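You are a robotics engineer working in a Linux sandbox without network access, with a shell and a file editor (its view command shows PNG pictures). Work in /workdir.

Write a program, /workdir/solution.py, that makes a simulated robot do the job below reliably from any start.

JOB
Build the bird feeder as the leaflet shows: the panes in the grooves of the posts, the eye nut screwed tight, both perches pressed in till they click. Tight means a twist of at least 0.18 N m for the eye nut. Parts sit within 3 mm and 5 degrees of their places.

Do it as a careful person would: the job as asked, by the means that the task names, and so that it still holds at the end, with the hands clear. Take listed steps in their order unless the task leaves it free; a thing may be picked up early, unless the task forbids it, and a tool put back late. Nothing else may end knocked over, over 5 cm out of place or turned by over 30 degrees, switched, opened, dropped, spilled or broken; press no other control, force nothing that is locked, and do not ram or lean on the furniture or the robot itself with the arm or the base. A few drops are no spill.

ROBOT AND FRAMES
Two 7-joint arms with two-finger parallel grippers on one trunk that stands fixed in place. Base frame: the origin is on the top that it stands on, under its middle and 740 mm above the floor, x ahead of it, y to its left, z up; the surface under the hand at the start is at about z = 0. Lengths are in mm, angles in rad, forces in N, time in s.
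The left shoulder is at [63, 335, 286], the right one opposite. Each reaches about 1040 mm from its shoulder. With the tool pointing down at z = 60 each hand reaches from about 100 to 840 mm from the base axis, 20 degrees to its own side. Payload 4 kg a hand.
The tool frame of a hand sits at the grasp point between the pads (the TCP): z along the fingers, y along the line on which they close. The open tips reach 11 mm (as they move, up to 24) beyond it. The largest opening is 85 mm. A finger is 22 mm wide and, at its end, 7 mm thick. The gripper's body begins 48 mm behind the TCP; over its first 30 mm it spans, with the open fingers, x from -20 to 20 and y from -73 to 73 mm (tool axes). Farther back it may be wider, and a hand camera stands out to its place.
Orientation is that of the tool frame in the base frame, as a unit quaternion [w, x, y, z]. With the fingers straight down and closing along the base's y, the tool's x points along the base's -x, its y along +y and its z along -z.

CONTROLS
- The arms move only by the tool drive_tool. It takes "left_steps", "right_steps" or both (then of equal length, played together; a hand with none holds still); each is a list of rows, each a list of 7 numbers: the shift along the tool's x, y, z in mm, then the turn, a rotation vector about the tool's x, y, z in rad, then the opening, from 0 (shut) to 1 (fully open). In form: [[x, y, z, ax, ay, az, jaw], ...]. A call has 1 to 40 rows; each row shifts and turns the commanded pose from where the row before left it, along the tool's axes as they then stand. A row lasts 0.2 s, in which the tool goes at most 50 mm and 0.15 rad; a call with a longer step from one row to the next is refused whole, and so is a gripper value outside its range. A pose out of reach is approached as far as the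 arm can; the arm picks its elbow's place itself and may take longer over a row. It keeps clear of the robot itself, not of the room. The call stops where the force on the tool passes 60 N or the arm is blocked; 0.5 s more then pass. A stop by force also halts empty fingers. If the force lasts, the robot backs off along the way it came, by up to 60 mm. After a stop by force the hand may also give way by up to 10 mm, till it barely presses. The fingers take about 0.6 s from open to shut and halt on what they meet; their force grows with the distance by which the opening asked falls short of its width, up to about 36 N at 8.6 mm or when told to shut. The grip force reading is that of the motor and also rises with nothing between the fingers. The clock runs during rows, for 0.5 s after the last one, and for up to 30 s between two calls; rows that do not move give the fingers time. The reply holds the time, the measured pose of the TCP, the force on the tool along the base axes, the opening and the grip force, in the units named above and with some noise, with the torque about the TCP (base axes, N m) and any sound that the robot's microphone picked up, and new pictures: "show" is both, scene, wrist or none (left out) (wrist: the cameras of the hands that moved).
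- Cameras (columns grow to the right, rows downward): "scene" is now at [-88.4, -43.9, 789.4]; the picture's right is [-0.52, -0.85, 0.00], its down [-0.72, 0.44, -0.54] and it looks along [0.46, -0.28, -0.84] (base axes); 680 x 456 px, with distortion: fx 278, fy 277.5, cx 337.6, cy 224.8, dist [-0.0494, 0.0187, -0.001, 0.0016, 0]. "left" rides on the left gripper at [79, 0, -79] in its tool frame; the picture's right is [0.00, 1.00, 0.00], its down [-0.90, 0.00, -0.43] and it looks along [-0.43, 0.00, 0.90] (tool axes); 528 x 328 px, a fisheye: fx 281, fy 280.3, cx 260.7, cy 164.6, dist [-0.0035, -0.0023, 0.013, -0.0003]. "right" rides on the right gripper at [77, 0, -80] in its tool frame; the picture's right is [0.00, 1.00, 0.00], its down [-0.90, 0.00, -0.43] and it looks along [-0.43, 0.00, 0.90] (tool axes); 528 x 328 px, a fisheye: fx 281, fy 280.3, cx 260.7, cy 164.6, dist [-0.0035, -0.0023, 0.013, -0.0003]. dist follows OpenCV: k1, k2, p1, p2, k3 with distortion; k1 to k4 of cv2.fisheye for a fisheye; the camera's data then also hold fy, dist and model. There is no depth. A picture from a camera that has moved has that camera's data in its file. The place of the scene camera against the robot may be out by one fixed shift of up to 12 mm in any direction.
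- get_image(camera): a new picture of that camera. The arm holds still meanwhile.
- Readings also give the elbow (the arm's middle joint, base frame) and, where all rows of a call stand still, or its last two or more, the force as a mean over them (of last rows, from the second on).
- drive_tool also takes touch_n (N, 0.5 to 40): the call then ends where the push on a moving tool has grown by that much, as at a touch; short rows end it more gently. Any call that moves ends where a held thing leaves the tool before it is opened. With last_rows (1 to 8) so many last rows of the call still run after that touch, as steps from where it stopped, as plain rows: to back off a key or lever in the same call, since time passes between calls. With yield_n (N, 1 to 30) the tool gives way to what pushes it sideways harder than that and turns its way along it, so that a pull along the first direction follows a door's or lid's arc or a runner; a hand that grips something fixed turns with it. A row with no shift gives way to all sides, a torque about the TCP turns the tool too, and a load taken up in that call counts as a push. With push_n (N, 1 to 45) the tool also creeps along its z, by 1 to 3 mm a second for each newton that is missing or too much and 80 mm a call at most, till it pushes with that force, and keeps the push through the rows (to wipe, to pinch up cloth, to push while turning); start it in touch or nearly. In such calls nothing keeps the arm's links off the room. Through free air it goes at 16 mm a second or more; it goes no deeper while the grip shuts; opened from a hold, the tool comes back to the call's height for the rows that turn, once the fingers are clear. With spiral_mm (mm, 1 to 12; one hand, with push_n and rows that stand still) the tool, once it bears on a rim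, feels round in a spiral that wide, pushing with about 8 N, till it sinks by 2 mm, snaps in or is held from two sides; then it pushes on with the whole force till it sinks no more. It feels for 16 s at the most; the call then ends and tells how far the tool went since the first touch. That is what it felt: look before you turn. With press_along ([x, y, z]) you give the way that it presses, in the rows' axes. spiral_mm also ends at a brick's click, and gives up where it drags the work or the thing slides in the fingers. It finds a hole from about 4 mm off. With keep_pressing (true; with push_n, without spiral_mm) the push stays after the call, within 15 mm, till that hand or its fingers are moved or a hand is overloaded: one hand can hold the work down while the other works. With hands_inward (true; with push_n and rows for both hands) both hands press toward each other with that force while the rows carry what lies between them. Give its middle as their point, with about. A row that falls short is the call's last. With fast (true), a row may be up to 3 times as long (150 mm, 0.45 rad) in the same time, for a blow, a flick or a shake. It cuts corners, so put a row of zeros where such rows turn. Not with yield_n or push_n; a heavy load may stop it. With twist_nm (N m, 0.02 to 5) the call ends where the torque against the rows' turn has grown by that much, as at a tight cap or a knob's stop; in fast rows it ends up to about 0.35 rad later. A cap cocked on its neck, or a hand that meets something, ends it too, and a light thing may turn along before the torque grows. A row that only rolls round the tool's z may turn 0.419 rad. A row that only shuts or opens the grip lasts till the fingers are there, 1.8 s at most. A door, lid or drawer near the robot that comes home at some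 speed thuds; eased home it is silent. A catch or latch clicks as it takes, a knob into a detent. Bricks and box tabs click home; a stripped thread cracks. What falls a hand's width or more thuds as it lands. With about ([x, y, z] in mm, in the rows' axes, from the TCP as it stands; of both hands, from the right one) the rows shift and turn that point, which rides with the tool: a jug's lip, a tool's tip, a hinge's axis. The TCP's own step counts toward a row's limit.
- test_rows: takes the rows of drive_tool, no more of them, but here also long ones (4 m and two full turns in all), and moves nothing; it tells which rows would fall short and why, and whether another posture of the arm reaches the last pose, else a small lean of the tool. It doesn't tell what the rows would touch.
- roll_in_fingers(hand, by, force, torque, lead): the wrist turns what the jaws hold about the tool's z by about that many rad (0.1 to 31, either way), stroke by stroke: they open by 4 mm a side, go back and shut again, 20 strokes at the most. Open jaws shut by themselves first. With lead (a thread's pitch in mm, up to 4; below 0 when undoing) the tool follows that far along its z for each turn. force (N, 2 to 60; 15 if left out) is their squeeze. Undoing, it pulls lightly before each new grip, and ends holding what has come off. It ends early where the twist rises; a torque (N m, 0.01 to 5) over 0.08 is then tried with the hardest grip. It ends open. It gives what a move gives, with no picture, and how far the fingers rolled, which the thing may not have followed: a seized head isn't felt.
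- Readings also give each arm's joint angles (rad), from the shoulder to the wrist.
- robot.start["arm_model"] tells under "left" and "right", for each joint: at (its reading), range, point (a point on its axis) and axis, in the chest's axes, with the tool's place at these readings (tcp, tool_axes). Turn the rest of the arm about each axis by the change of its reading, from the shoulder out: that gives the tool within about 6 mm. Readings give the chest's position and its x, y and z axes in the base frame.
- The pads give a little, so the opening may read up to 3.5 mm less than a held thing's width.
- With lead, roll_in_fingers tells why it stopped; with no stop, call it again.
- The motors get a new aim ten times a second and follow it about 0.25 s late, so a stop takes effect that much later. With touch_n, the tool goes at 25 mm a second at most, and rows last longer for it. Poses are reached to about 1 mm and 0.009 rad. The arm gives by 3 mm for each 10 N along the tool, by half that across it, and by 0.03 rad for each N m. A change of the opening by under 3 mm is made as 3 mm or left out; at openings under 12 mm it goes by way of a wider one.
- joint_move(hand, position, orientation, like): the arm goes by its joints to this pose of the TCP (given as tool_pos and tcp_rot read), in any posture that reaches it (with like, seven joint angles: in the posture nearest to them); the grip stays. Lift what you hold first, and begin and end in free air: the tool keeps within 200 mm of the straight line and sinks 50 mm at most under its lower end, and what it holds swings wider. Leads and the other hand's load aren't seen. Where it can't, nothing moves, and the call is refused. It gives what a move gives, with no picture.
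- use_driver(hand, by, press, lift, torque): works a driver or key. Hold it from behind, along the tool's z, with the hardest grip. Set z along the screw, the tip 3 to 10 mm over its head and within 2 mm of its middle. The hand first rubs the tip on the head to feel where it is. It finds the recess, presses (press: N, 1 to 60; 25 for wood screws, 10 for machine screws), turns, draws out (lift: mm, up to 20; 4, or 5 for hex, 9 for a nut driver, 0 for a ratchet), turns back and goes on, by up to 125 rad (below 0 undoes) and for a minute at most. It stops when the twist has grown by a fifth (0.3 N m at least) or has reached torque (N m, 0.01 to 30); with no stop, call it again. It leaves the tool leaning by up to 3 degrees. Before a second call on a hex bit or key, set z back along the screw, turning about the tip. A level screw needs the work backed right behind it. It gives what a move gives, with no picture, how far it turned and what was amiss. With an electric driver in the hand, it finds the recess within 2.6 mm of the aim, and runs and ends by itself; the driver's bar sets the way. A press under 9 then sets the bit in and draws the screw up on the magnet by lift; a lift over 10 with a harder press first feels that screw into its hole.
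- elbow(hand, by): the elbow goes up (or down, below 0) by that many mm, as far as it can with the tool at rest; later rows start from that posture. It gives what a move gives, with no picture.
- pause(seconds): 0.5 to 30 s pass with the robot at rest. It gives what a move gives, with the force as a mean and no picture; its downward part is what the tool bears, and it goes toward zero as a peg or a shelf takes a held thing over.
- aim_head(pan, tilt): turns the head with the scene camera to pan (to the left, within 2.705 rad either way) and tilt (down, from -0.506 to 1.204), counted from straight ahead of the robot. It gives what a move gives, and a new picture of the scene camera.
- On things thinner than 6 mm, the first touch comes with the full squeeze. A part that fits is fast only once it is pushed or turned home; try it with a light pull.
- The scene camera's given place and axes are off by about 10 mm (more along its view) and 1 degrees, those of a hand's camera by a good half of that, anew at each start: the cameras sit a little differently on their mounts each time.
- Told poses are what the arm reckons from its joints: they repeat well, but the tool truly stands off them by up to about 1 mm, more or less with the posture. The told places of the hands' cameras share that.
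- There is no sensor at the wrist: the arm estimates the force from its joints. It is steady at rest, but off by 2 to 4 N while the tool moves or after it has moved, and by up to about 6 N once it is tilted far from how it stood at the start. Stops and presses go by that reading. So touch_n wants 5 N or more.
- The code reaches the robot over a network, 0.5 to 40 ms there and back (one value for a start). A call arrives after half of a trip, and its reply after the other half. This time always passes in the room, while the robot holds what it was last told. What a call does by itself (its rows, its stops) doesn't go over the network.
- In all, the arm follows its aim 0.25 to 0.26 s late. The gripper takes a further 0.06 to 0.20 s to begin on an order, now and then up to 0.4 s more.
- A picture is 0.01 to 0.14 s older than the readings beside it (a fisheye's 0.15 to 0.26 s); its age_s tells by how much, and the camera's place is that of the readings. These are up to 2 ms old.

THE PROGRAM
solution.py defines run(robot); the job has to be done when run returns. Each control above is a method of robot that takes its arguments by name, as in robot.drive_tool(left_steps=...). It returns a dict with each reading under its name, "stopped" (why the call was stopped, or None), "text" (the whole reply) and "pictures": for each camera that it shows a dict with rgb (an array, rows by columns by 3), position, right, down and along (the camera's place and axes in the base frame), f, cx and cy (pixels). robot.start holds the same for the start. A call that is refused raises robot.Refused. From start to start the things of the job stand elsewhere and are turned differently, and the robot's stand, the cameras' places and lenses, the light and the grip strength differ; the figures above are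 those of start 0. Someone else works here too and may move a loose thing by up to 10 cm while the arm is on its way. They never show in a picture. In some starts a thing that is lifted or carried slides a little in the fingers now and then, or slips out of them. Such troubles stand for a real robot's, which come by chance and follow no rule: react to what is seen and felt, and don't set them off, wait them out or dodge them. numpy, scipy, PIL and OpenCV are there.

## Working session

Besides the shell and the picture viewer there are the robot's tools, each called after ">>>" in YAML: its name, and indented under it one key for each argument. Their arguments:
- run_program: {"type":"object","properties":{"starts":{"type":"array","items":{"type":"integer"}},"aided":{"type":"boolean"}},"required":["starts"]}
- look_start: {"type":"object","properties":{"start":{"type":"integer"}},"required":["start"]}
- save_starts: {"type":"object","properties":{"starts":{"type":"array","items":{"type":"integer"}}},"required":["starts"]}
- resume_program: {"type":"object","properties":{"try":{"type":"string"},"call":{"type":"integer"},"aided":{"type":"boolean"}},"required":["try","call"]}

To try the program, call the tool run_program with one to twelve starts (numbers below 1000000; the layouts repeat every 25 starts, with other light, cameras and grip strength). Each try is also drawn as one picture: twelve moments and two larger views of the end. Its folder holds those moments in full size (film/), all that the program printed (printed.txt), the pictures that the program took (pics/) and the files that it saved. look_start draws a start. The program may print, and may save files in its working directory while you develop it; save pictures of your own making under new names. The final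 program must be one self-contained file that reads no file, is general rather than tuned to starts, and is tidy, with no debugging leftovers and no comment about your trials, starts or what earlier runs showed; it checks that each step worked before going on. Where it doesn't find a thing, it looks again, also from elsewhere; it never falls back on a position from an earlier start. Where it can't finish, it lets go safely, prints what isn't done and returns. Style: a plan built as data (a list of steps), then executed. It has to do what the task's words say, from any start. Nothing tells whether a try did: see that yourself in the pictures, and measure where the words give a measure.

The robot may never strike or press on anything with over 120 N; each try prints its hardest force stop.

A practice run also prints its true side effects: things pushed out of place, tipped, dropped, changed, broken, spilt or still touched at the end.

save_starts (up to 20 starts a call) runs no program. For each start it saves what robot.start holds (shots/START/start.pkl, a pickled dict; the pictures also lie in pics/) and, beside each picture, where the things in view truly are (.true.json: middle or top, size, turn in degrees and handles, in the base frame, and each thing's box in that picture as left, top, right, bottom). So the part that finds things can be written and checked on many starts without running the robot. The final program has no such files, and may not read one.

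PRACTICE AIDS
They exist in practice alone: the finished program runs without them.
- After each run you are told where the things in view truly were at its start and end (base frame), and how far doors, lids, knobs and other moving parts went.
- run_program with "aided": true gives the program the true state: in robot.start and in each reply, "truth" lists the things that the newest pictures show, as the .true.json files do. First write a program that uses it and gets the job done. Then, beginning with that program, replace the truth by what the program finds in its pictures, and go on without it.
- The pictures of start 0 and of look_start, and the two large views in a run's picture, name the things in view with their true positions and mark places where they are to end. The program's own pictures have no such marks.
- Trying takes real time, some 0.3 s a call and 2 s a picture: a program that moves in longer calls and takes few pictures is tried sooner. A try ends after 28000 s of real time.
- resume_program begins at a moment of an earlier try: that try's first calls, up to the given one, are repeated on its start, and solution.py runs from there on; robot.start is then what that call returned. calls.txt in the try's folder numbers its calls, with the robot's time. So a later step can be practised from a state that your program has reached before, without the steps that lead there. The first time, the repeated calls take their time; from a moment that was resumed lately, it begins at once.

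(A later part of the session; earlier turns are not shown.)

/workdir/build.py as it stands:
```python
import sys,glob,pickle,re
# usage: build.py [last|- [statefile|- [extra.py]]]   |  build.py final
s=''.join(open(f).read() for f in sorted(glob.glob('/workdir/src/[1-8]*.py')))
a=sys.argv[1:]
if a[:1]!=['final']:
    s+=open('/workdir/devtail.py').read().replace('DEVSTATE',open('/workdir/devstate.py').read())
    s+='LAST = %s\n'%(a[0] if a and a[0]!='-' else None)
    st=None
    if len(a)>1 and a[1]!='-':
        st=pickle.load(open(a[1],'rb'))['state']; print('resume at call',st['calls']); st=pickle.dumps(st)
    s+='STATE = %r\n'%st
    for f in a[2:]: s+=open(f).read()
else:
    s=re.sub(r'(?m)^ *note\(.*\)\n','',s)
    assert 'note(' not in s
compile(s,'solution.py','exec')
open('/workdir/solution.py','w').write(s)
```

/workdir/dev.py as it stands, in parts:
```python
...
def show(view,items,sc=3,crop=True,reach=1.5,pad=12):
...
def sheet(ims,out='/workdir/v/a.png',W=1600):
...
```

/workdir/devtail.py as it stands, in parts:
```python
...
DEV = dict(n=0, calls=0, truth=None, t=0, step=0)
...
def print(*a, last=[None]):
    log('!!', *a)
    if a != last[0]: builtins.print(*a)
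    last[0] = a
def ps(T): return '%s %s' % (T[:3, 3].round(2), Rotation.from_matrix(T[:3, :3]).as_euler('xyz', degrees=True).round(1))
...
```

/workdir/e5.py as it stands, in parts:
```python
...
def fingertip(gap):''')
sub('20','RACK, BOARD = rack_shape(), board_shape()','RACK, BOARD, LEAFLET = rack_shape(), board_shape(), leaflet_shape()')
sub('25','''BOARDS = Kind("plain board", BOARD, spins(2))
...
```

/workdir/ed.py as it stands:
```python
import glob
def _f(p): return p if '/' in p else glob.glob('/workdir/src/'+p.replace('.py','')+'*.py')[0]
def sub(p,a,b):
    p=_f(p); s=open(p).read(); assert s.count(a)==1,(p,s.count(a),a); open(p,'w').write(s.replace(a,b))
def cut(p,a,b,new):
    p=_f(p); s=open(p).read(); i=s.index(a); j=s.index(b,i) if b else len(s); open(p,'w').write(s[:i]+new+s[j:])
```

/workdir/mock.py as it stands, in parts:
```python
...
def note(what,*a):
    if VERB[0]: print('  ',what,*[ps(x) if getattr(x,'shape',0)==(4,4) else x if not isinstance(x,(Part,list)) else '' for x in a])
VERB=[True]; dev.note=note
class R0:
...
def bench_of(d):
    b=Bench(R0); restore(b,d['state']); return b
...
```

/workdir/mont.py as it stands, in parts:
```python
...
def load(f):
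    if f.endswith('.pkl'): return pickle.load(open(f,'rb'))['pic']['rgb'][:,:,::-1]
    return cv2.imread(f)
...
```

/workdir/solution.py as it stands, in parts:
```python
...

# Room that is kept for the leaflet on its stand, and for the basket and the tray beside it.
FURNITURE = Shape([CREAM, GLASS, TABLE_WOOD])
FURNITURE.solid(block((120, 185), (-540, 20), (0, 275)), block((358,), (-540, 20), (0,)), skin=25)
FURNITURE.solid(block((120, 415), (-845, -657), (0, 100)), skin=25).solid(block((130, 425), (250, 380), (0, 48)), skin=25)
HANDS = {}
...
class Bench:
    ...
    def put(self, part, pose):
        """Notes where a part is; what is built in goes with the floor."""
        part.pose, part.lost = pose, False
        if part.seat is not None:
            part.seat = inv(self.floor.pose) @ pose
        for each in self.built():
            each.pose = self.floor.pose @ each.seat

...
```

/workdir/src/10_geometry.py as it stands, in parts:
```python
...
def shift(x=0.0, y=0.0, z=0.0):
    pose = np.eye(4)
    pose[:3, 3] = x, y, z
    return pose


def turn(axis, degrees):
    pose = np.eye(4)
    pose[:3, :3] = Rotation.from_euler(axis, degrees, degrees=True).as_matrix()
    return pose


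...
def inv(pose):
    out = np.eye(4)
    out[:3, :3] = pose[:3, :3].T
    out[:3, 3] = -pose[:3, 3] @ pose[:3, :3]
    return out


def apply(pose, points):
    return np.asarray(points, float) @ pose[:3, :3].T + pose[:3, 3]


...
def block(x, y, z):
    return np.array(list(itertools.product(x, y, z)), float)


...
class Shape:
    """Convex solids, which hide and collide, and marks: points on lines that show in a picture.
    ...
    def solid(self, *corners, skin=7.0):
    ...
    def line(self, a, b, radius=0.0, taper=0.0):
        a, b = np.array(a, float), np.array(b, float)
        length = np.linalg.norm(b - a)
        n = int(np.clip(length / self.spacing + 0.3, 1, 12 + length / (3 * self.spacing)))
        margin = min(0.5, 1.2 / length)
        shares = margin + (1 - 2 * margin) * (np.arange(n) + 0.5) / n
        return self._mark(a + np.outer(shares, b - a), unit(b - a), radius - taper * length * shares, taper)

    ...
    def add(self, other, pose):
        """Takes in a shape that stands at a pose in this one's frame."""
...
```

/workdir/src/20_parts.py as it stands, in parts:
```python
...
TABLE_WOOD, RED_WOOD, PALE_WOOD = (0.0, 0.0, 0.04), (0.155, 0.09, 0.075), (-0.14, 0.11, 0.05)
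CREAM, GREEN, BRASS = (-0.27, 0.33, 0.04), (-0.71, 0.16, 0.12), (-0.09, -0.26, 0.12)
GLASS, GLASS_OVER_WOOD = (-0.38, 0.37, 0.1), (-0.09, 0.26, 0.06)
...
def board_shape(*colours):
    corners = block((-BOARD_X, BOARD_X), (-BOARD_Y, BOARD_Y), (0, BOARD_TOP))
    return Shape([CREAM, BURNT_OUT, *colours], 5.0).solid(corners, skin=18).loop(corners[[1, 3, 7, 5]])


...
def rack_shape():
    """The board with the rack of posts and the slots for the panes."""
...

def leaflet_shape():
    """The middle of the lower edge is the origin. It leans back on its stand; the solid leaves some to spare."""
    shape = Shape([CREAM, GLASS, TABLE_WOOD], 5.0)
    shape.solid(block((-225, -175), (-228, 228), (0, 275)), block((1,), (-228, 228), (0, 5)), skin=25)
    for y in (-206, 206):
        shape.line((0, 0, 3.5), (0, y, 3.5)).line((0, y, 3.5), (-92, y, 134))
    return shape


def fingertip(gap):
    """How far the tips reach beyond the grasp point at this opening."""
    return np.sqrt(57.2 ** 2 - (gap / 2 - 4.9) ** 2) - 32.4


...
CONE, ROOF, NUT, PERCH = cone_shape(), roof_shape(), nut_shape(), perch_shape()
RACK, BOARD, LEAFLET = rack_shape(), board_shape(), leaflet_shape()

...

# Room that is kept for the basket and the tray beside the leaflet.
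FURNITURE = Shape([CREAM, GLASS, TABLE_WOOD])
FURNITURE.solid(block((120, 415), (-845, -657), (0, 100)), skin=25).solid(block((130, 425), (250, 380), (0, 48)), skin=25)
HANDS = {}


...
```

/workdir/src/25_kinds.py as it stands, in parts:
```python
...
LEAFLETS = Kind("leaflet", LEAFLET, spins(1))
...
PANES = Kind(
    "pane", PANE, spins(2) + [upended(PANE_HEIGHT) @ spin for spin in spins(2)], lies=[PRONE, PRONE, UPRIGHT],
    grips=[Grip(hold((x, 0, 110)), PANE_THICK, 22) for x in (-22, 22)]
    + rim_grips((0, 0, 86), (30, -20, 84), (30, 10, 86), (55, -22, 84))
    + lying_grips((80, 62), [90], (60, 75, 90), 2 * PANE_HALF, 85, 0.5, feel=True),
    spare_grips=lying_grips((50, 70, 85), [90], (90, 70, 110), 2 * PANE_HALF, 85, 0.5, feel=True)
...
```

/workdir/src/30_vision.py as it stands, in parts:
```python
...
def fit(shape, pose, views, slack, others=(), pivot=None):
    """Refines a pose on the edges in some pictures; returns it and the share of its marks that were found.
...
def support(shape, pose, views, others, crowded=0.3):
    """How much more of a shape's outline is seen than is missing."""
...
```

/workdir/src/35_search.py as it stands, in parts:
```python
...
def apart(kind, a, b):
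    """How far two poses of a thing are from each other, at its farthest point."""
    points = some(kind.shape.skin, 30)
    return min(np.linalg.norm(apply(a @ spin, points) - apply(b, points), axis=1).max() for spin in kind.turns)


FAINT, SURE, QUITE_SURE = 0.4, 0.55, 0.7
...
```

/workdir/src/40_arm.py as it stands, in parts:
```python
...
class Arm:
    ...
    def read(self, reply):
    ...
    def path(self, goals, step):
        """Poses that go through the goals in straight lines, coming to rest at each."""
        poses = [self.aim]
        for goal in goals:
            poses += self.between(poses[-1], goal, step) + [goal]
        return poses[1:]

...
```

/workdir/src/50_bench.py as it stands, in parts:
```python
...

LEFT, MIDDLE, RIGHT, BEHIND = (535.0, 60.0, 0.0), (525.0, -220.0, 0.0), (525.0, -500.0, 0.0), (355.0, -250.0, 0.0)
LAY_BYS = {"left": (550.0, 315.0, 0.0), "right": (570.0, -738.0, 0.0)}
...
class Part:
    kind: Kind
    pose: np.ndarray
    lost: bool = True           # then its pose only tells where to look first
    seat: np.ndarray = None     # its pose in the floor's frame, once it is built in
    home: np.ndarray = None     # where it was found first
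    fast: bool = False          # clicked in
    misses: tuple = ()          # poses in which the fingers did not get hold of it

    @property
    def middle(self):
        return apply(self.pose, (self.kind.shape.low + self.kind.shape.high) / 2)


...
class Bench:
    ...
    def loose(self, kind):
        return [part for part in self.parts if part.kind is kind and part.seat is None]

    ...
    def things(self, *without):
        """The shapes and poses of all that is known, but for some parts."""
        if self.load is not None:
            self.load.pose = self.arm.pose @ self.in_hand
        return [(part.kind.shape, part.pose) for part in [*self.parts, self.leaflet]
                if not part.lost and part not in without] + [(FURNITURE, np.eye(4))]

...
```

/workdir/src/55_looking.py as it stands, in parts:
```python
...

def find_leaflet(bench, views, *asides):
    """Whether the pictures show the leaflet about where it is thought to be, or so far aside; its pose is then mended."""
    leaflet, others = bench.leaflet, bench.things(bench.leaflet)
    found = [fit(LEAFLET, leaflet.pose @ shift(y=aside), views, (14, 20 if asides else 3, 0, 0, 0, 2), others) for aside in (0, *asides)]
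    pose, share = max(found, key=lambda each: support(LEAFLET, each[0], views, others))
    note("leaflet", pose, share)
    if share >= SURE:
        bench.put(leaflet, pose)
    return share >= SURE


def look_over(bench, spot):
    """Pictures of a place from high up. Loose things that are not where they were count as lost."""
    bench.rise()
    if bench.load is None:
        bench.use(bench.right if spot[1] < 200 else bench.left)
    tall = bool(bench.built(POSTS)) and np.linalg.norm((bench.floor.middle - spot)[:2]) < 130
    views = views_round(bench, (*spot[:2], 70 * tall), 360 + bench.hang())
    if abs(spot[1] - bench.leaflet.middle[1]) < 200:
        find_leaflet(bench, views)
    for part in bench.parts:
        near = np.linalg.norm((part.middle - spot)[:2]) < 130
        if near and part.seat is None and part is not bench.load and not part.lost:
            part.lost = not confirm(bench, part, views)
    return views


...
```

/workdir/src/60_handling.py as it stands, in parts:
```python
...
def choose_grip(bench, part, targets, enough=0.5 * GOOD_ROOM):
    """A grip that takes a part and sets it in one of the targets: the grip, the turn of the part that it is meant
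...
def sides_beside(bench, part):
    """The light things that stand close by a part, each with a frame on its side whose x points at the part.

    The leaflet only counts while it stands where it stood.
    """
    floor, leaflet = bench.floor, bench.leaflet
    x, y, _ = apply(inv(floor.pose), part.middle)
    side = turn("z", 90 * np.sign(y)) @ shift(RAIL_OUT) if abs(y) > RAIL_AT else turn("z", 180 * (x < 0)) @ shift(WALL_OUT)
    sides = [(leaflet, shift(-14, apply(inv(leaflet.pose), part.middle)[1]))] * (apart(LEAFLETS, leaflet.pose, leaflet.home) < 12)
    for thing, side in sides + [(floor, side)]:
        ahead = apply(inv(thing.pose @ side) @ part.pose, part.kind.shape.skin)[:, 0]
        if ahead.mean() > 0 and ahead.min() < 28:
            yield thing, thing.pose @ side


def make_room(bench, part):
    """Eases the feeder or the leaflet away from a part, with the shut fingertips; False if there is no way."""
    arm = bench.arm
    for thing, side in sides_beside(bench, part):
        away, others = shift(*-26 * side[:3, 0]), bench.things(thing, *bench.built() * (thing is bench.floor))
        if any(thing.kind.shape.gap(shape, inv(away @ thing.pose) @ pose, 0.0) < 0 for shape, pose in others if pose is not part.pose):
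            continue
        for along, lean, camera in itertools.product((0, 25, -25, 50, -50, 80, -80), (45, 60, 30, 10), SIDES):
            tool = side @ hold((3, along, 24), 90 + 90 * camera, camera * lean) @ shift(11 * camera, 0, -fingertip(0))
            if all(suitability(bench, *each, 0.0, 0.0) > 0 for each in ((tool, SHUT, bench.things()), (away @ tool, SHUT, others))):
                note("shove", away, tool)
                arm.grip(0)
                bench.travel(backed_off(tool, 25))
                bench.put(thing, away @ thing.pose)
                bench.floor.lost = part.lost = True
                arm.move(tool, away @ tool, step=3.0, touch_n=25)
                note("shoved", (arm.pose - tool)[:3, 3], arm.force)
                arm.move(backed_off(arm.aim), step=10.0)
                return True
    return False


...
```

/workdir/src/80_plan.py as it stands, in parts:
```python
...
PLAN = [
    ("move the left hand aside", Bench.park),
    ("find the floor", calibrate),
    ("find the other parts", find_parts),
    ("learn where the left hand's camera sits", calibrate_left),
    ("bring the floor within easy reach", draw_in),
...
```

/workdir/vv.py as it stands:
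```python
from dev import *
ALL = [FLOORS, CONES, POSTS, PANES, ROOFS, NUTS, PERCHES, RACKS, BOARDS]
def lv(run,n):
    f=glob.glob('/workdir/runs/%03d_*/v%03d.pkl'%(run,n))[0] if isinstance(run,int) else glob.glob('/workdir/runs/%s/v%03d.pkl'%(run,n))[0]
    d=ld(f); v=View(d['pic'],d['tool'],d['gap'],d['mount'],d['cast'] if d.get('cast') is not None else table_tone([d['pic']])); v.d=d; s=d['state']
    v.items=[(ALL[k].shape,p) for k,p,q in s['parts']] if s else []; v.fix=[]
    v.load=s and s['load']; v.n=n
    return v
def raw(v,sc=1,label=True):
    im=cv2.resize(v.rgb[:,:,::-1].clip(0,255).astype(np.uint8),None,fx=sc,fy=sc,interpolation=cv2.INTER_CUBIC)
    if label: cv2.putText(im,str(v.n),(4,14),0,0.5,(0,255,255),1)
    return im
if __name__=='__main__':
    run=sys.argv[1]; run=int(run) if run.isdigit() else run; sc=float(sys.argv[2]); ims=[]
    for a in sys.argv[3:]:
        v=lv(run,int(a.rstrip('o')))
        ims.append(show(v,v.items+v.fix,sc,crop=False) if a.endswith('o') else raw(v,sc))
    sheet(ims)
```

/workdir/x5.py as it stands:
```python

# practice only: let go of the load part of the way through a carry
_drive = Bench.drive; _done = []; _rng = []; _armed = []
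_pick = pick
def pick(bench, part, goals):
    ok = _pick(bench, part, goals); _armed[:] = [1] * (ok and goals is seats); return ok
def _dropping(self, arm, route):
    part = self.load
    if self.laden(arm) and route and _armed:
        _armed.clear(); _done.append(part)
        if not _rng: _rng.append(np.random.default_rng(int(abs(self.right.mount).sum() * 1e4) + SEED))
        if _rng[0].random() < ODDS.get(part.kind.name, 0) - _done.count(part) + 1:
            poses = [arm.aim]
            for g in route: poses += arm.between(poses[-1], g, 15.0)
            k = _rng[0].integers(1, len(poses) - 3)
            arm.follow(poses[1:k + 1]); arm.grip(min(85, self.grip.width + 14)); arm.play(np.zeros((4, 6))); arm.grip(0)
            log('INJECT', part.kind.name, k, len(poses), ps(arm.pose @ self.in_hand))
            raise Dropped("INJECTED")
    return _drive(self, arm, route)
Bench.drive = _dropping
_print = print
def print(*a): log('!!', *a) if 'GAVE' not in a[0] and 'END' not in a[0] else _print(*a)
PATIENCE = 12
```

```bash
cd /workdir; export OMP_NUM_THREADS=1; python - <<'E'
from ed import *
sub('60','''    sides = [(leaflet, shift(-14, apply(inv(leaflet.pose), part.middle)[1]))] * (apart(LEAFLETS, leaflet.pose, leaflet.home) < 12)
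    for thing, side in sides + [(floor, side)]:
        ahead = apply(inv(thing.pose @ side) @ part.pose, part.kind.shape.skin)[:, 0]
        if ahead.mean() > 0 and ahead.min() < 28:
''','''    for thing, side in ((leaflet, shift(-14, apply(inv(leaflet.pose), part.middle)[1])), (floor, side)):
        ahead = apply(inv(thing.pose @ side) @ part.pose, part.kind.shape.skin)[:, 0]
        if ahead.mean() > 0 and ahead.min() < 28 and (thing is floor or apart(LEAFLETS, thing.pose, thing.home) < 12):
''')
E
grep -n '[])a-z] \* (\|[])] \* [a-z]' src/[3-8]*.py | grep -v "np\.\(exp\|sqrt\|sum\)" | cut -c1-190 | grep -v "^src/30"; cat > t33.py <<'E'
from mock import *
VERB[0]=True
b=bench_of(lv('048_start171',95).d); b.load=None
p=b.loose(PANES)[0]; p.lost=False; print(ps(p.pose), b.floor.lost, b.rack.lost, [q.lost for q in b.parts])
b.floor.lost=False
for L in (shift(345,-235),shift(358,-300)):
    b.leaflet.pose=L
    for g in (seats,homes,lay_bys,turnabouts): T=g(b,p); print(g.__name__,len(T)); choose_grip(b,p,T)
E
python t33.py | grep -v "grip 0.0" | cut -c1-250
```

```text
src/35_search.py:25:        slopes = [np.linalg.norm(dy * np.cos(a) - dx * np.sin(a), axis=2) for a in np.arange(BEARINGS) * np.pi / BEARINGS]
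src/35_search.py:49:        points += marks[:, 6:7] * unit(np.cross(tangents, self.view.camera[:3, 3] - points))
src/35_search.py:59:    slant = CHANCE.normal(size=(count, 3)) * (1, 1, 0) * CHANCE.choice((0, 0.15, 0.5, 1.3), (count, 1)) * tumbled
src/35_search.py:64:    resting += CHANCE.choice(LEVELS, count) * bool(kind.grips)
src/35_search.py:74:        steps = CHANCE.normal(size=(len(turns), 30, 6)) * freedom * stride * np.linspace(0, 1.5, 30)[:, None]
src/35_search.py:88:    seeds = CHANCE.uniform(-1, 1, (250000, 3)) * (radius, radius, 0) + (*middle[:2], 0)
src/35_search.py:118:    return min(share * min(colour / 0.36, 1.0) + 0.35 * max(colour - 0.45, 0) * (shape is PANE), 1.0)
src/35_search.py:149:        return pose, sureness(shape, pose, share, views, others) * possible
src/35_search.py:152:        return support(shape, pose, views, others, 0.0) + margin * (apart(kind, pose, best) < 8) - 100 * (pose[2, 2] < -0.7)
src/40_arm.py:79:        lean = unit(np.cross(along, UP)) * np.radians(angle_between(-UP, along))
src/40_arm.py:103:                push = options.get("push_n", 0) * (not stopped) * np.array(options.get("press_along", UP))
src/40_arm.py:140:        return self.play([np.r_[way @ axes / rows, 0, 0, 0]] * rows, push_n=force, press_along=(-UP @ axes).tolist(), **options)
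src/50_bench.py:93:        return self.things(*without) + [(FLOOR, self.floor.pose)] * self.floor.lost
src/50_bench.py:123:        lowest = (CLEAR_HEIGHT + self.hang() * self.laden(arm)) * self.floor.lost
src/50_bench.py:137:            for aside in [0 * UP] + [-45 * end[:3, 2], -90 * end[:3, 2], *apply(outward, circle(70, 0, 10))] * asides:
src/50_bench.py:138:                corners = [end] + [shift(*aside) @ end] * bool(aside.any())
src/50_bench.py:144:                        yield by + 2 * np.linalg.norm(aside), corners + [pose] * (by > 0)
src/50_bench.py:174:            if arm.pose[2, 3] > SWING_HEIGHT - 10 + self.hang() * self.laden(arm):
src/55_looking.py:71:    return pose if len(views) > 1 or way[2] < -0.3 else shift(*way * (way @ (before - pose)[:3, 3])) @ pose
src/55_looking.py:96:    return pose @ twist(np.r_[0, 0, 0, untwist(inv(pose) @ like)[3:] * kind.round_about])
src/55_looking.py:120:    for slot in holders(bench, PANES, part) * (part.kind is PANES):
src/55_looking.py:144:    likely = [((1.5, 1, 1), likely)] + [((3, 2, 0.5), standing, True)] * new
src/55_looking.py:189:    bench.vain = (bench.vain + 1) * bool(missing)
src/55_looking.py:223:    pose, share = fit_mount(FLOOR, floor.pose, views, slack, bench.things(floor), [floor.pose] * len(views))
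src/60_handling.py:99:    slants = sorted({min(share * (kind.topples if righted else 50), angle_between(rest, up)) for share in (0, 0.5, 1)})
src/60_handling.py:123:        tool = hold(low + way * ((high - low) @ way) / 2, yaw, lean) @ by_corner(width, min(low[2] - ground, 5), -lean)
src/60_handling.py:221:    between_pads = untwist(inv(arm.pose) @ tool) * (1, 0, 1, 0, 1, 0)
src/60_handling.py:272:        away, others = shift(*-26 * side[:3, 0]), bench.things(thing, *bench.built() * (thing is bench.floor))
src/60_handling.py:300:        ways = [way for way in ways if room(length * way) > least and part.middle[0] + (length + 70) * way[0] < TABLE_EDGE]
src/60_handling.py:301:        for way in ways * (length == 20 or length % 30 == 0):
src/60_handling.py:316:            yield shift(*spot[:2], top) @ tool @ shift(*np.sign(tool[2, :2].round(1)) * (11, 7), -fingertip(0))
src/60_handling.py:350:        for goals, side in itertools.product([seats] + [homes, lay_bys, turnabouts] * (part in strays), kind.hands):
src/60_handling.py:425:    return arm.play(rest + [(0, 0, 0, 0, 0, np.radians(degrees) / rows)] * rows + rest, push_n=force, **options)
src/60_handling.py:475:    retarget(bench, *[homes] * (bench.target.base is bench.floor), lay_bys, turnabouts)
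src/60_handling.py:487:    return any(np.all(np.abs(off) < spread(part.kind.play) * (1.7 if part.fast else 1)) for off in offs)
src/60_handling.py:498:    note("inspected", seen, untwist(inv(nearest_turn(part.kind, nearest_seat(part), part.seat)) @ part.seat) * (1, 1, 1, 57, 57, 57))
src/70_steps.py:41:            way = -np.sign(lean) * bench.floor.pose[:3, axis]
src/70_steps.py:43:            aside = bench.floor.pose[:3, 1 - axis] * lean_of(post)[1 - axis]
src/70_steps.py:44:            ends = [upright(top + aside - way * (POST_HALF + 10.7), heading(way) + yaw) for yaw in (0, 180)]
src/70_steps.py:46:            start = shift(*(-way * (abs(lean) + 5))) @ end
[ 470.07 -380.55   14.1 ] rpy [-89.59 -17.91 -81.85] False False [False, False, False, False, False, False, False, False, False, False, False, False, False, False, False, False]
seats 1
   grip 3.0 right -inf
homes 4
   grip 3.0 right -1.746383574711281 16 [ 493.91 -372.64   27.87] rpy [161.47 -14.64  13.  ] [ 515.13 -565.45   83.21] rpy [-179.96   75.26 -177.42] 0
lay_bys 10
   grip 3.0 right 2.220887634765026 55 [ 549.12 -368.47   19.37] rpy [173.09  -0.39   8.28] [ 584.29 -711.34   19.13] rpy [173.09  -0.39  61.34] 0
turnabouts 10
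   grip 3.0 right 2.220887634765026 55 [ 549.12 -368.47   19.37] rpy [173.09  -0.39   8.28] [ 584.29 -711.34   19.13] rpy [173.09  -0.39  61.34] 0
seats 1
   grip 3.0 right -inf
homes 4
   grip 3.0 right -inf
lay_bys 8
   grip 3.0 right 2.220887634765026 55 [ 549.12 -368.47   19.37] rpy [173.09  -0.39   8.28] [ 584.29 -711.34   19.13] rpy [173.09  -0.39  61.34] 0
turnabouts 10
   grip 3.0 right 2.220887634765026 55 [ 549.12 -368.47   19.37] rpy [173.09  -0.39   8.28] [ 584.29 -711.34   19.13] rpy [173.09  -0.39  61.34] 0
```

```bash
cd /workdir; export OMP_NUM_THREADS=1; timeout 570 python m6.py drops2.pkl pane 1 | cut -c1-420
```

```text
pane 144 {'shoverL seatr': 1, 'seatr': 109, 'lay_r seatr': 19, 'homer seatr': 3, 'homer homer homer homer homer homer homer homer LOOP': 2, 'shover seatr': 1, 'NODRAG': 1, 'homer homer homer homer homer homer homer LOOP': 4, 'shover lay_r seatr': 1, 'shovel dragr20 seatr': 1, 'dragr20 dragr20 dragr20 dragr20 homer seatr': 1, 'shover shover shover dragr20 seatr': 1} tmax 132
   home:r0 home:r0 home:r0 home:r0 home:r0 home:r0 home:r0 home 43 m[541, -248, 66] f[27, -39] tilt 80 hd -130 ny 86
   home:r0 home:r0 home:r0 home:r0 home:r0 home:r0 home:r0 home 45 m[555, -234, 65] f[44, -28] tilt 81 hd 30 ny 82
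   NODRAG 69 m[498, -206, 70] f[-35, -2] tilt 28 hd 26 ny 65
   home:r0 home:r0 home:r0 home:r0 home:r0 home:r0 home:r0 LOOP 70 m[531, -228, 65] f[-3, -24] tilt 22 hd 64 ny 68
   shovel dragr20 seat:r16 186 m[400, -239, 2] f[-141, 5] tilt 90 hd 90 ny 180
   home:r0 home:r0 home:r0 home:r0 home:r0 home:r0 home:r0 LOOP 216 m[525, -238, 64] f[4, -22] tilt 98 hd 23 ny 104
   dragr20 dragr20 dragr20 dragr20 home:r44 seat:r0 274 m[619, -145, 22] f[130, 101] tilt 90 hd 129 ny 149
   shover shover shover dragr20 seat:r14 302 m[612, -94, 22] f[77, 104] tilt 95 hd 6 ny 156
   home:r0 home:r0 home:r0 home:r0 home:r0 home:r0 home:r0 LOOP 330 m[541, -191, 64] f[9, 25] tilt 26 hd -135 ny 116
   home:r0 home:r0 home:r0 home:r0 home:r0 home:r0 home:r0 LOOP 332 m[545, -197, 64] f[15, 20] tilt 24 hd -133 ny 114
```

```bash
cd /workdir
python build.py 7
```

```text
(no output)
```

>>> run_program:
  starts: [178]
  aided: true

```text
start 178: the program ran to its end; ended at 350 s after 179 calls; force stops 0; side effects: none; picture: runs/052_start178/film.png
truly, at the start (base frame, mm): bird feeder floor middle [510.0, -196.0, 101.0], turned 95.0 degrees; seed cone middle [626.0, -39.0, 28.0], turned 82.0 degrees; grooved post middle [624.0, -606.0, 76.0], turned 87.0 degrees; feeder pane middle [430.0, -436.0, 58.0], turned 87.0 degrees; grooved post middle [627.0, -541.0, 76.0], turned 87.0 degrees; feeder pane middle [423.0, -560.0, 58.0], turned 87.0 degrees; grooved post middle [631.0, -476.0, 76.0], turned 177.0 degrees; feeder pane middle [530.0, -441.0, 58.0], turned 87.0 degrees; grooved post middle [634.0, -411.0, 76.0], turned -3.0 degrees; feeder pane middle [523.0, -565.0, 58.0], turned 87.0 degrees; feeder roof middle [480.0, 112.0, 42.0], turned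 82.0 degrees; eye nut middle [491.0, -31.0, 27.0], turned 82.0 degrees; round perch middle [611.0, 99.0, 21.0], turned 82.0 degrees; round perch middle [660.0, 92.0, 21.0], turned 82.0 degrees; cream parts board middle [524.0, -503.0, 13.0], turned 87.0 degrees; teal t-shirt middle [264.0, -746.0, 44.0], its own corners (two of the hem, then the upper outer ends) [[257.0, -748.0, 33.0], [251.0, -743.0, 7.0], [325.0, -756.0, 6.0], [181.0, -777.0, 6.0]], the middle of its top edge [262.0, -804.0, 7.0], 15% lying open
truly, at the end (base frame, mm): bird feeder floor middle [510.0, -196.0, 101.0], turned 95.0 degrees; seed cone middle [626.0, -39.0, 28.0], turned 82.0 degrees; grooved post middle [624.0, -606.0, 76.0], turned 87.0 degrees; feeder pane middle [430.0, -436.0, 58.0], turned 87.0 degrees; grooved post middle [627.0, -541.0, 76.0], turned 87.0 degrees; feeder pane middle [423.0, -560.0, 58.0], turned 87.0 degrees; grooved post middle [631.0, -476.0, 76.0], turned 177.0 degrees; feeder pane middle [530.0, -441.0, 58.0], turned 87.0 degrees; grooved post middle [634.0, -411.0, 76.0], turned -3.0 degrees; feeder pane middle [523.0, -565.0, 58.0], turned 87.0 degrees; feeder roof middle [480.0, 112.0, 42.0], turned 82.0 degrees; eye nut middle [491.0, -31.0, 27.0], turned 82.0 degrees; round perch middle [611.0, 99.0, 21.0], turned 82.0 degrees; round perch middle [660.0, 92.0, 21.0], turned 82.0 degrees; cream parts board middle [534.0, 64.0, 11.0], turned 82.0 degrees; leaflet middle [248.0, -297.0, 133.0], turned 89.0 degrees
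find the floor: the leaflet is not to be seen
GAVE UP at 1 find the floor
```

```bash
cd /workdir; grep leaflet runs/052_start178/log.txt | head -6; cat > t32.py <<'E'
from vv import *
ims=[]
for n in (0,1,2,3,5,7):
    v=lv('052_start178',n); v.mount=lv('052_start178',9).mount
    ims.append(show(v,[(LEAFLET,shift(344,-299,0)@turn('z',-1))],1,crop=False))
sheet(ims)
E
OMP_NUM_THREADS=1 python t32.py
```

```text
   leaflet [ 355. -250.    0.] [0. 0. 0.] 0.0
!! find the floor: the leaflet is not to be seen
   leaflet [ 355. -250.    0.] [0. 0. 0.] 0.0
!! find the floor: the leaflet is not to be seen
   leaflet [ 355. -250.    0.] [0. 0. 0.] 0.0
!! find the floor: the leaflet is not to be seen
```

View /workdir/v/a.png

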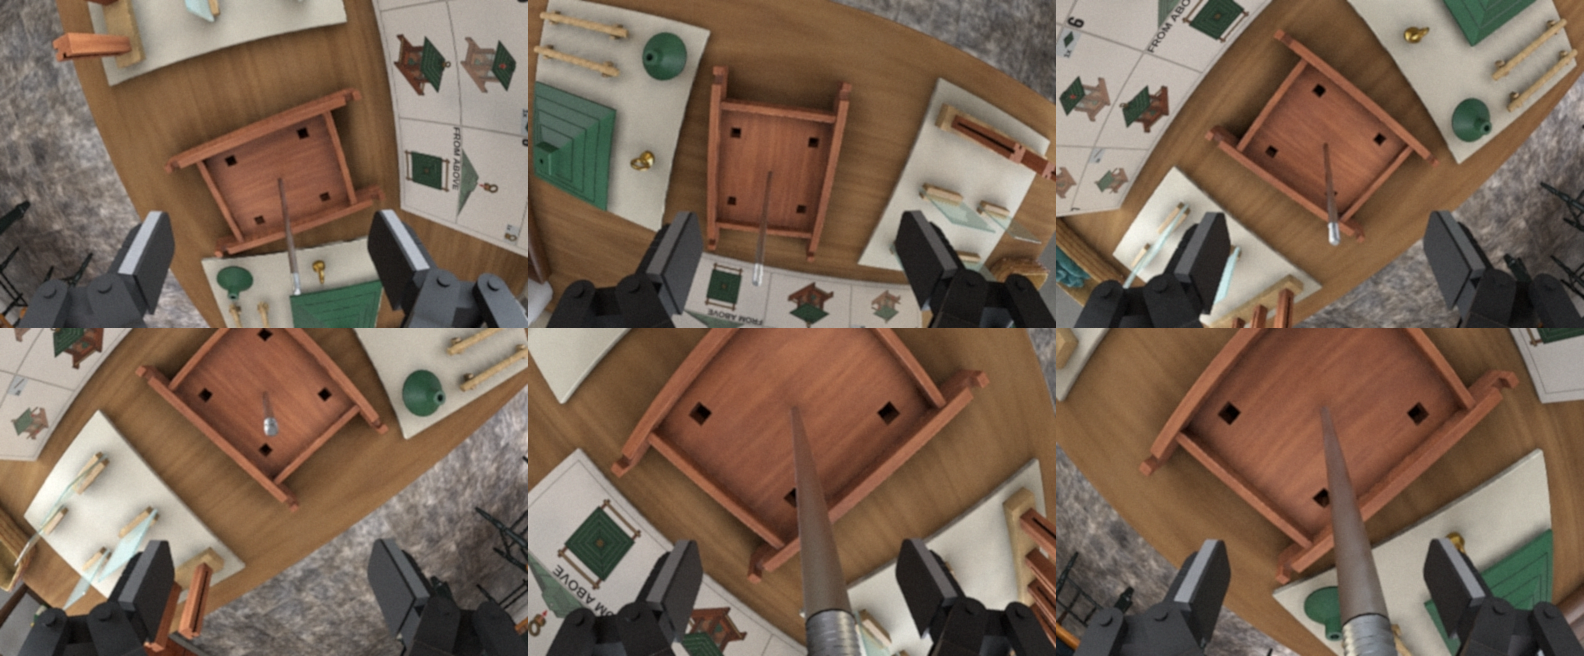

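```bash
cd /workdir; export OMP_NUM_THREADS=1; python - <<'E'
from ed import *
cut('20','def leaflet_shape():','def fingertip(gap):','''def leaflet_edges():
    """The middle of the lower edge is the origin; it leans back on its stand."""
    shape = Shape(spacing=5.0)
    for y in (-206, 206):
        shape.line((0, 0, 3.5), (0, y, 3.5)).line((0, y, 3.5), (-92, y, 134))
    return shape


''')
sub('20','RACK, BOARD, LEAFLET = rack_shape(), board_shape(), leaflet_shape()','RACK, BOARD, LEAFLET_EDGES = rack_shape(), board_shape(), leaflet_edges()')
sub('20','''# Room that is kept for the basket and the tray beside the leaflet.
FURNITURE = Shape([CREAM, GLASS, TABLE_WOOD])
''','''# Room that is kept for the leaflet on its stand, and for the basket and the tray beside it.
LEAFLET, FURNITURE = Shape([CREAM, GLASS, TABLE_WOOD]), Shape([CREAM, GLASS, TABLE_WOOD])
LEAFLET.solid(block((-225, -175), (-228, 228), (0, 275)), block((1,), (-228, 228), (0, 5)), skin=25)
''')
cut('55','def find_leaflet(','def look_over(','''def find_leaflet(bench, views):
    """Whether the pictures show the leaflet, whose pose is then mended. At first it is sought far to both sides."""
    leaflet, others = bench.leaflet, bench.things(bench.leaflet)
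    asides, along = ((-90, -45, 0, 45, 90), 20) if leaflet.home is None else ((0,), 3)
    found = [fit(LEAFLET_EDGES, leaflet.pose @ shift(y=aside), views, (14, along, 0, 0, 0, 2), others) for aside in asides]
    pose, share = max(found, key=lambda each: support(LEAFLET_EDGES, each[0], views, others))
    note("leaflet", pose, share)
    if share >= SURE:
        bench.put(leaflet, pose)
    return share >= SURE


''')
E
cat > t29.py <<'E'
from mock import *
import json,dev
tr={}
for s in range(25):
    for f in glob.glob(f'shots/{s}/pics/*.true.json'):
        d=json.load(open(f)); d=d if isinstance(d,list) else d.get('things',d)
        for t in d:
            if 'leaflet' in str(t): tr[s]=t
seen=set(); R=[]
dev.note=lambda w,p,s: R.append((p,s))
out=[]
for r in sorted(glob.glob('runs/0[2345]*_*'))[::-1]:
    r=r.split('/')[1]; n=int(r[9:])
    if n in seen or not os.path.exists(f'runs/{r}/v000.pkl') or not os.path.exists(f'runs/{r}/v009.pkl'): continue
    seen.add(n); V=[lv(r,k) for k in range(8)]
    m=lv(r,9).mount
    for v in V: v.mount=m
    b=Bench(R0); b.put(b.floor,lv(r,9).d['state']['all'][0][0])
    find_leaflet(b,V); P,sh=R[-1]; b.leaflet.home=P
    b.leaflet.pose=P@shift(22); find_leaflet(b,V[:3]); Q,s2=R[-1]
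    out.append((n%25,'%d:%d,%d/%.2f/%d,%.2f'%(n,*P[:2,3],sh,apart(LEAFLETS,P,Q),s2)))
print(*[o for _,o in sorted(out)])
E
python t29.py
```

```text
0:349,-218/0.84/0,0.86 100:347,-226/0.92/1,0.91 125:345,-225/0.84/0,0.84 1:351,-234/0.85/0,0.80 152:340,-240/0.91/0,0.93 2:340,-241/0.91/0,0.93 178:343,-293/0.90/2,0.84 3:343,-293/0.90/2,0.85 104:339,-243/0.90/0,0.86 4:341,-251/0.86/0,0.85 105:341,-231/0.87/0,0.85 130:339,-232/0.83/0,0.86 5:341,-232/0.84/0,0.81 106:344,-234/0.94/0,0.92 7:342,-224/0.88/0,0.84 108:339,-230/0.93/0,0.94 133:342,-218/0.90/0,0.92 159:340,-242/0.89/0,0.85 110:346,-226/0.93/0,0.94 135:346,-219/0.89/3,0.87 161:342,-287/0.90/1,0.88 112:358,-257/0.86/0,0.87 162:360,-257/0.87/0,0.83 113:348,-259/0.92/1,0.91 138:347,-259/0.90/4,0.85 114:338,-237/0.91/0,0.88 164:340,-247/0.88/0,0.85 115:348,-226/0.84/6,0.83 116:346,-253/0.86/0,0.82 117:338,-226/0.91/1,0.94 118:346,-220/0.83/0,0.91 143:346,-221/0.86/0,0.83 168:345,-221/0.84/0,0.95 119:346,-276/0.83/1,0.85 120:337,-236/0.86/0,0.84 170:338,-236/0.84/0,0.87 121:340,-254/0.85/2,0.88 171:341,-253/0.86/1,0.86 122:340,-266/0.83/4,0.90 172:340,-270/0.88/0,0.83 123:346,-227/0.85/0,0.85 173:347,-220/0.93/4,0.89 124:345,-213/0.92/0,0.86 149:345,-221/0.87/0,0.83
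```

```bash
cd /workdir; export OMP_NUM_THREADS=1; python - <<'E'
from ed import *
cut('20','def leaflet_edges():','def fingertip(gap):','')
sub('20','RACK, BOARD, LEAFLET_EDGES = rack_shape(), board_shape(), leaflet_edges()','RACK, BOARD = rack_shape(), board_shape()')
sub('20','''LEAFLET.solid(block((-225, -175), (-228, 228), (0, 275)), block((1,), (-228, 228), (0, 5)), skin=25)
''','''LEAFLET.solid(block((-225, -175), (-275, 275), (0, 275)), block((1,), (-275, 275), (0, 5)), skin=25)
''')
sub('20','''HANDS = {}
''','''LEAFLET_FOOT = Shape(spacing=4.0).line((0, -150, 3.5), (0, 150, 3.5))
HANDS = {}
''')
sub('50','(355.0, -250.0, 0.0)','(350.0, -260.0, 0.0)')
cut('55','def find_leaflet(','def look_over(','''def find_leaflet(bench, views):
    """Whether the pictures show the lower edge of the leaflet, whose pose is then mended."""
    pose, share = fit(LEAFLET_FOOT, bench.leaflet.pose, views, (15, 0, 0, 0, 0, 2), bench.things(bench.leaflet))
    note("leaflet", pose, share)
    if share >= SURE:
        bench.put(bench.leaflet, pose)
    return share >= SURE


''')
sub('60','''    The leaflet only counts while it stands where it stood.
''','''    The leaflet only counts once, and while it stands where it stood.
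''')
sub('60','''and (thing is floor or apart(LEAFLETS, thing.pose, thing.home) < 12):''','''and (thing is floor or movable):''')
sub('60','''    for thing, side in ((leaflet''','''    movable = not leaflet.fast and apart(LEAFLETS, leaflet.pose, leaflet.home) < 12
    for thing, side in ((leaflet''')
sub('60','''                bench.floor.lost = part.lost = True
''','''                bench.floor.lost, part.lost, thing.fast = True, True, thing is bench.leaflet
''')
sub('50','# clicked in','# clicked in, or not to be moved again')
E
sed -i 's/%d:%d,%d\/%.2f\/%d,%.2f.%(n,\*P\[:2,3\],/%d:%d\/%.2f\/%d,%.2f'"'"'%(n,P[0,3],/' t29.py; python t29.py; python build.py 7
```

```text
0:349/0.97/0,0.98 100:347/1.00/0,1.00 125:346/0.99/0,1.00 1:350/0.94/1,1.00 152:340/0.97/0,1.00 2:340/0.99/0,1.00 178:344/1.00/0,1.00 3:344/1.00/0,1.00 104:339/0.96/0,1.00 4:341/0.95/0,1.00 105:341/0.98/0,1.00 130:340/0.96/1,1.00 5:341/0.97/0,1.00 106:344/0.99/0,1.00 7:343/0.99/1,1.00 108:339/1.00/0,1.00 133:341/0.98/0,1.00 159:340/1.00/0,1.00 110:346/0.97/0,1.00 135:346/0.97/0,1.00 161:344/1.00/0,1.00 112:358/0.94/1,1.00 162:360/1.00/0,1.00 113:348/0.97/1,1.00 138:347/1.00/0,1.00 114:338/1.00/0,1.00 164:340/1.00/0,1.00 115:347/0.99/0,1.00 116:346/0.96/1,1.00 117:339/0.94/1,1.00 118:346/0.86/0,1.00 143:346/1.00/0,1.00 168:345/0.96/0,1.00 119:346/0.91/0,1.00 120:336/0.99/0,1.00 170:337/0.93/0,1.00 121:340/0.98/0,1.00 171:341/0.98/0,1.00 122:340/0.96/0,1.00 172:340/0.98/1,1.00 123:346/0.98/0,1.00 173:347/0.99/0,1.00 124:348/1.00/1,1.00 149:348/0.98/0,1.00
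```

>>> run_program:
  starts: [178]
  aided: true

```text
start 178: the program ran to its end; ended at 38 s after 18 calls; force stops 0; side effects: none; picture: runs/053_start178/film.png
truly, at the start (base frame, mm): bird feeder floor middle [510.0, -196.0, 101.0], turned 95.0 degrees; seed cone middle [626.0, -39.0, 28.0], turned 82.0 degrees; grooved post middle [624.0, -606.0, 76.0], turned 87.0 degrees; feeder pane middle [430.0, -436.0, 58.0], turned 87.0 degrees; grooved post middle [627.0, -541.0, 76.0], turned 87.0 degrees; feeder pane middle [423.0, -560.0, 58.0], turned 87.0 degrees; grooved post middle [631.0, -476.0, 76.0], turned 177.0 degrees; feeder pane middle [530.0, -441.0, 58.0], turned 87.0 degrees; grooved post middle [634.0, -411.0, 76.0], turned -3.0 degrees; feeder pane middle [523.0, -565.0, 58.0], turned 87.0 degrees; feeder roof middle [480.0, 112.0, 42.0], turned 82.0 degrees; eye nut middle [491.0, -31.0, 27.0], turned 82.0 degrees; round perch middle [611.0, 99.0, 21.0], turned 82.0 degrees; round perch middle [660.0, 92.0, 21.0], turned 82.0 degrees; cream parts board middle [524.0, -503.0, 13.0], turned 87.0 degrees; teal t-shirt middle [264.0, -746.0, 44.0], its own corners (two of the hem, then the upper outer ends) [[257.0, -748.0, 33.0], [251.0, -743.0, 7.0], [325.0, -756.0, 6.0], [181.0, -777.0, 6.0]], the middle of its top edge [262.0, -804.0, 7.0], 15% lying open
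truly, at the end (base frame, mm): bird feeder floor middle [510.0, -196.0, 101.0], turned 95.0 degrees; seed cone middle [626.0, -39.0, 28.0], turned 82.0 degrees; grooved post middle [624.0, -606.0, 76.0], turned 87.0 degrees; feeder pane middle [430.0, -436.0, 58.0], turned 87.0 degrees; grooved post middle [627.0, -541.0, 76.0], turned 87.0 degrees; feeder pane middle [423.0, -560.0, 58.0], turned 87.0 degrees; grooved post middle [631.0, -476.0, 76.0], turned 177.0 degrees; feeder pane middle [530.0, -441.0, 58.0], turned 87.0 degrees; grooved post middle [634.0, -411.0, 76.0], turned -3.0 degrees; feeder pane middle [523.0, -565.0, 58.0], turned 87.0 degrees; feeder roof middle [480.0, 112.0, 42.0], turned 82.0 degrees; eye nut middle [491.0, -31.0, 27.0], turned 82.0 degrees; round perch middle [611.0, 99.0, 21.0], turned 82.0 degrees; round perch middle [660.0, 92.0, 21.0], turned 82.0 degrees; cream parts board middle [534.0, 64.0, 11.0], turned 82.0 degrees; leaflet middle [248.0, -297.0, 133.0], turned 89.0 degrees
CRASH Traceback (most recent call last):
  File "solution.py", line 2528, in run
    if not carry_out(bench, *step):
           ~~~~~~~~~^^^^^^^^^^^^^^
  File "solution.py", line 2438, in carry_out
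    action(bench, *arguments)
    ~~~~~~^^^^^^^^^^^^^^^^^^^
  File "solution.py", line 1648, in calibrate
    if not find_leaflet(bench, views, -50, 50):
           ~~~~~~~~~~~~^^^^^^^^^^^^^^^^^^^^^^^
TypeError: find_leaflet() takes 2 positional arguments but 4 were given
```

```bash
cd /workdir; python - <<'E'
from ed import *
sub('55','find_leaflet(bench, views, -50, 50)','find_leaflet(bench, views)')
E
cat > lint.py <<'E'
import ast,glob,re,builtins,collections,symtable
s=re.sub(r'(?m)^ *note\(.*\)\n','',''.join(open(f).read() for f in sorted(glob.glob('/workdir/src/[1-8]*.py'))))
T=ast.parse(s); F=collections.defaultdict(list)
for n in T.body:
    if isinstance(n,ast.FunctionDef): F[n.name].append((n,0))
    if isinstance(n,ast.ClassDef):
        for m in n.body:
            if isinstance(m,ast.FunctionDef): F['.'+m.name].append((m,1))
for c in ast.walk(T):
    if isinstance(c,ast.Call):
        k=c.func.id if isinstance(c.func,ast.Name) else '.'+c.func.attr if isinstance(c.func,ast.Attribute) else None
        if k in F and not any(isinstance(a,ast.Starred) for a in c.args):
            ok=False
            for f,o in F[k]:
                A=[a.arg for a in f.args.args][o:]; kw=[x.arg for x in c.keywords if x.arg]
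                ok|=(len(c.args)<=len(A) or bool(f.args.vararg)) and len(c.args)+len([x for x in kw if x in A])>=len(A)-len(f.args.defaults) and all(x in A+[a.arg for a in f.args.kwonlyargs] or f.args.kwarg for x in kw)
            if not ok: print('BAD CALL',k,c.lineno)
st=symtable.symtable(s,'s','exec'); G={x.get_name() for x in st.get_symbols() if x.is_assigned() or x.is_imported() or x.is_namespace()}
def walk(t):
    for x in t.get_symbols():
        if x.is_global() and x.is_referenced() and x.get_name() not in G and not hasattr(builtins,x.get_name()): print('UNDEFINED',x.get_name(),t.get_name())
    for c in t.get_children(): walk(c)
walk(st)
W=collections.Counter(re.findall(r'[A-Za-z_]\w*',s))
print('unused:',[g for g in sorted(G|{k[1:] for k in F if k[0]=='.'}) if W[g]<2 and g!='run'])
print('long:',[(i+1,len(l)) for i,l in enumerate(s.split('\n')) if len(l)>130], 'lines',s.count('\n'))
E
python lint.py; python build.py 7
```

```text
unused: ['box', 'least_squares']
long: [(286, 131), (545, 133), (876, 131), (1168, 141), (1986, 135), (1990, 132)] lines 2425
```

>>> run_program:
  starts: [178]
  aided: true

```text
start 178: the program ran to its end; ended at 178 s after 78 calls; force stops 0; side effects: none; picture: runs/054_start178/film.png
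truly, at the start (base frame, mm): bird feeder floor middle [510.0, -196.0, 101.0], turned 95.0 degrees; seed cone middle [626.0, -39.0, 28.0], turned 82.0 degrees; grooved post middle [624.0, -606.0, 76.0], turned 87.0 degrees; feeder pane middle [430.0, -436.0, 58.0], turned 87.0 degrees; grooved post middle [627.0, -541.0, 76.0], turned 87.0 degrees; feeder pane middle [423.0, -560.0, 58.0], turned 87.0 degrees; grooved post middle [631.0, -476.0, 76.0], turned 177.0 degrees; feeder pane middle [530.0, -441.0, 58.0], turned 87.0 degrees; grooved post middle [634.0, -411.0, 76.0], turned -3.0 degrees; feeder pane middle [523.0, -565.0, 58.0], turned 87.0 degrees; feeder roof middle [480.0, 112.0, 42.0], turned 82.0 degrees; eye nut middle [491.0, -31.0, 27.0], turned 82.0 degrees; round perch middle [611.0, 99.0, 21.0], turned 82.0 degrees; round perch middle [660.0, 92.0, 21.0], turned 82.0 degrees; cream parts board middle [524.0, -503.0, 13.0], turned 87.0 degrees; teal t-shirt middle [264.0, -746.0, 44.0], its own corners (two of the hem, then the upper outer ends) [[257.0, -748.0, 33.0], [251.0, -743.0, 7.0], [325.0, -756.0, 6.0], [181.0, -777.0, 6.0]], the middle of its top edge [262.0, -804.0, 7.0], 15% lying open
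truly, at the end (base frame, mm): bird feeder floor middle [510.0, -196.0, 101.0], turned 95.0 degrees; seed cone middle [510.0, -196.0, 38.0], turned 48.0 degrees; grooved post middle [624.0, -606.0, 76.0], turned 87.0 degrees; feeder pane middle [430.0, -436.0, 58.0], turned 87.0 degrees; grooved post middle [627.0, -541.0, 76.0], turned 87.0 degrees; feeder pane middle [423.0, -560.0, 58.0], turned 87.0 degrees; grooved post middle [631.0, -476.0, 76.0], turned 177.0 degrees; feeder pane middle [530.0, -441.0, 58.0], turned 87.0 degrees; grooved post middle [460.0, -155.0, 68.0], turned -84.0 degrees; feeder pane middle [523.0, -565.0, 58.0], turned 87.0 degrees; feeder roof middle [480.0, 112.0, 42.0], turned 82.0 degrees; eye nut middle [491.0, -31.0, 27.0], turned 82.0 degrees; round perch middle [611.0, 99.0, 21.0], turned 82.0 degrees; round perch middle [660.0, 92.0, 21.0], turned 82.0 degrees; cream parts board middle [534.0, 64.0, 11.0], turned 82.0 degrees; leaflet middle [248.0, -297.0, 133.0], turned 89.0 degrees
END after call 78 cpu 18
```

```bash
cd /workdir; cat > x5a.py <<'E'
SEED = 12; ODDS = {'seed cone': 0.5, 'post': 0.25, 'pane': 0.3, 'roof': 0.35, 'eye nut': 0.7, 'perch': 0.6}
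PLAN[16] = ("skip", lambda b: None); DEV['goon'] = True
E
python build.py - - x5.py x5a.py
```

```text
(no output)
```

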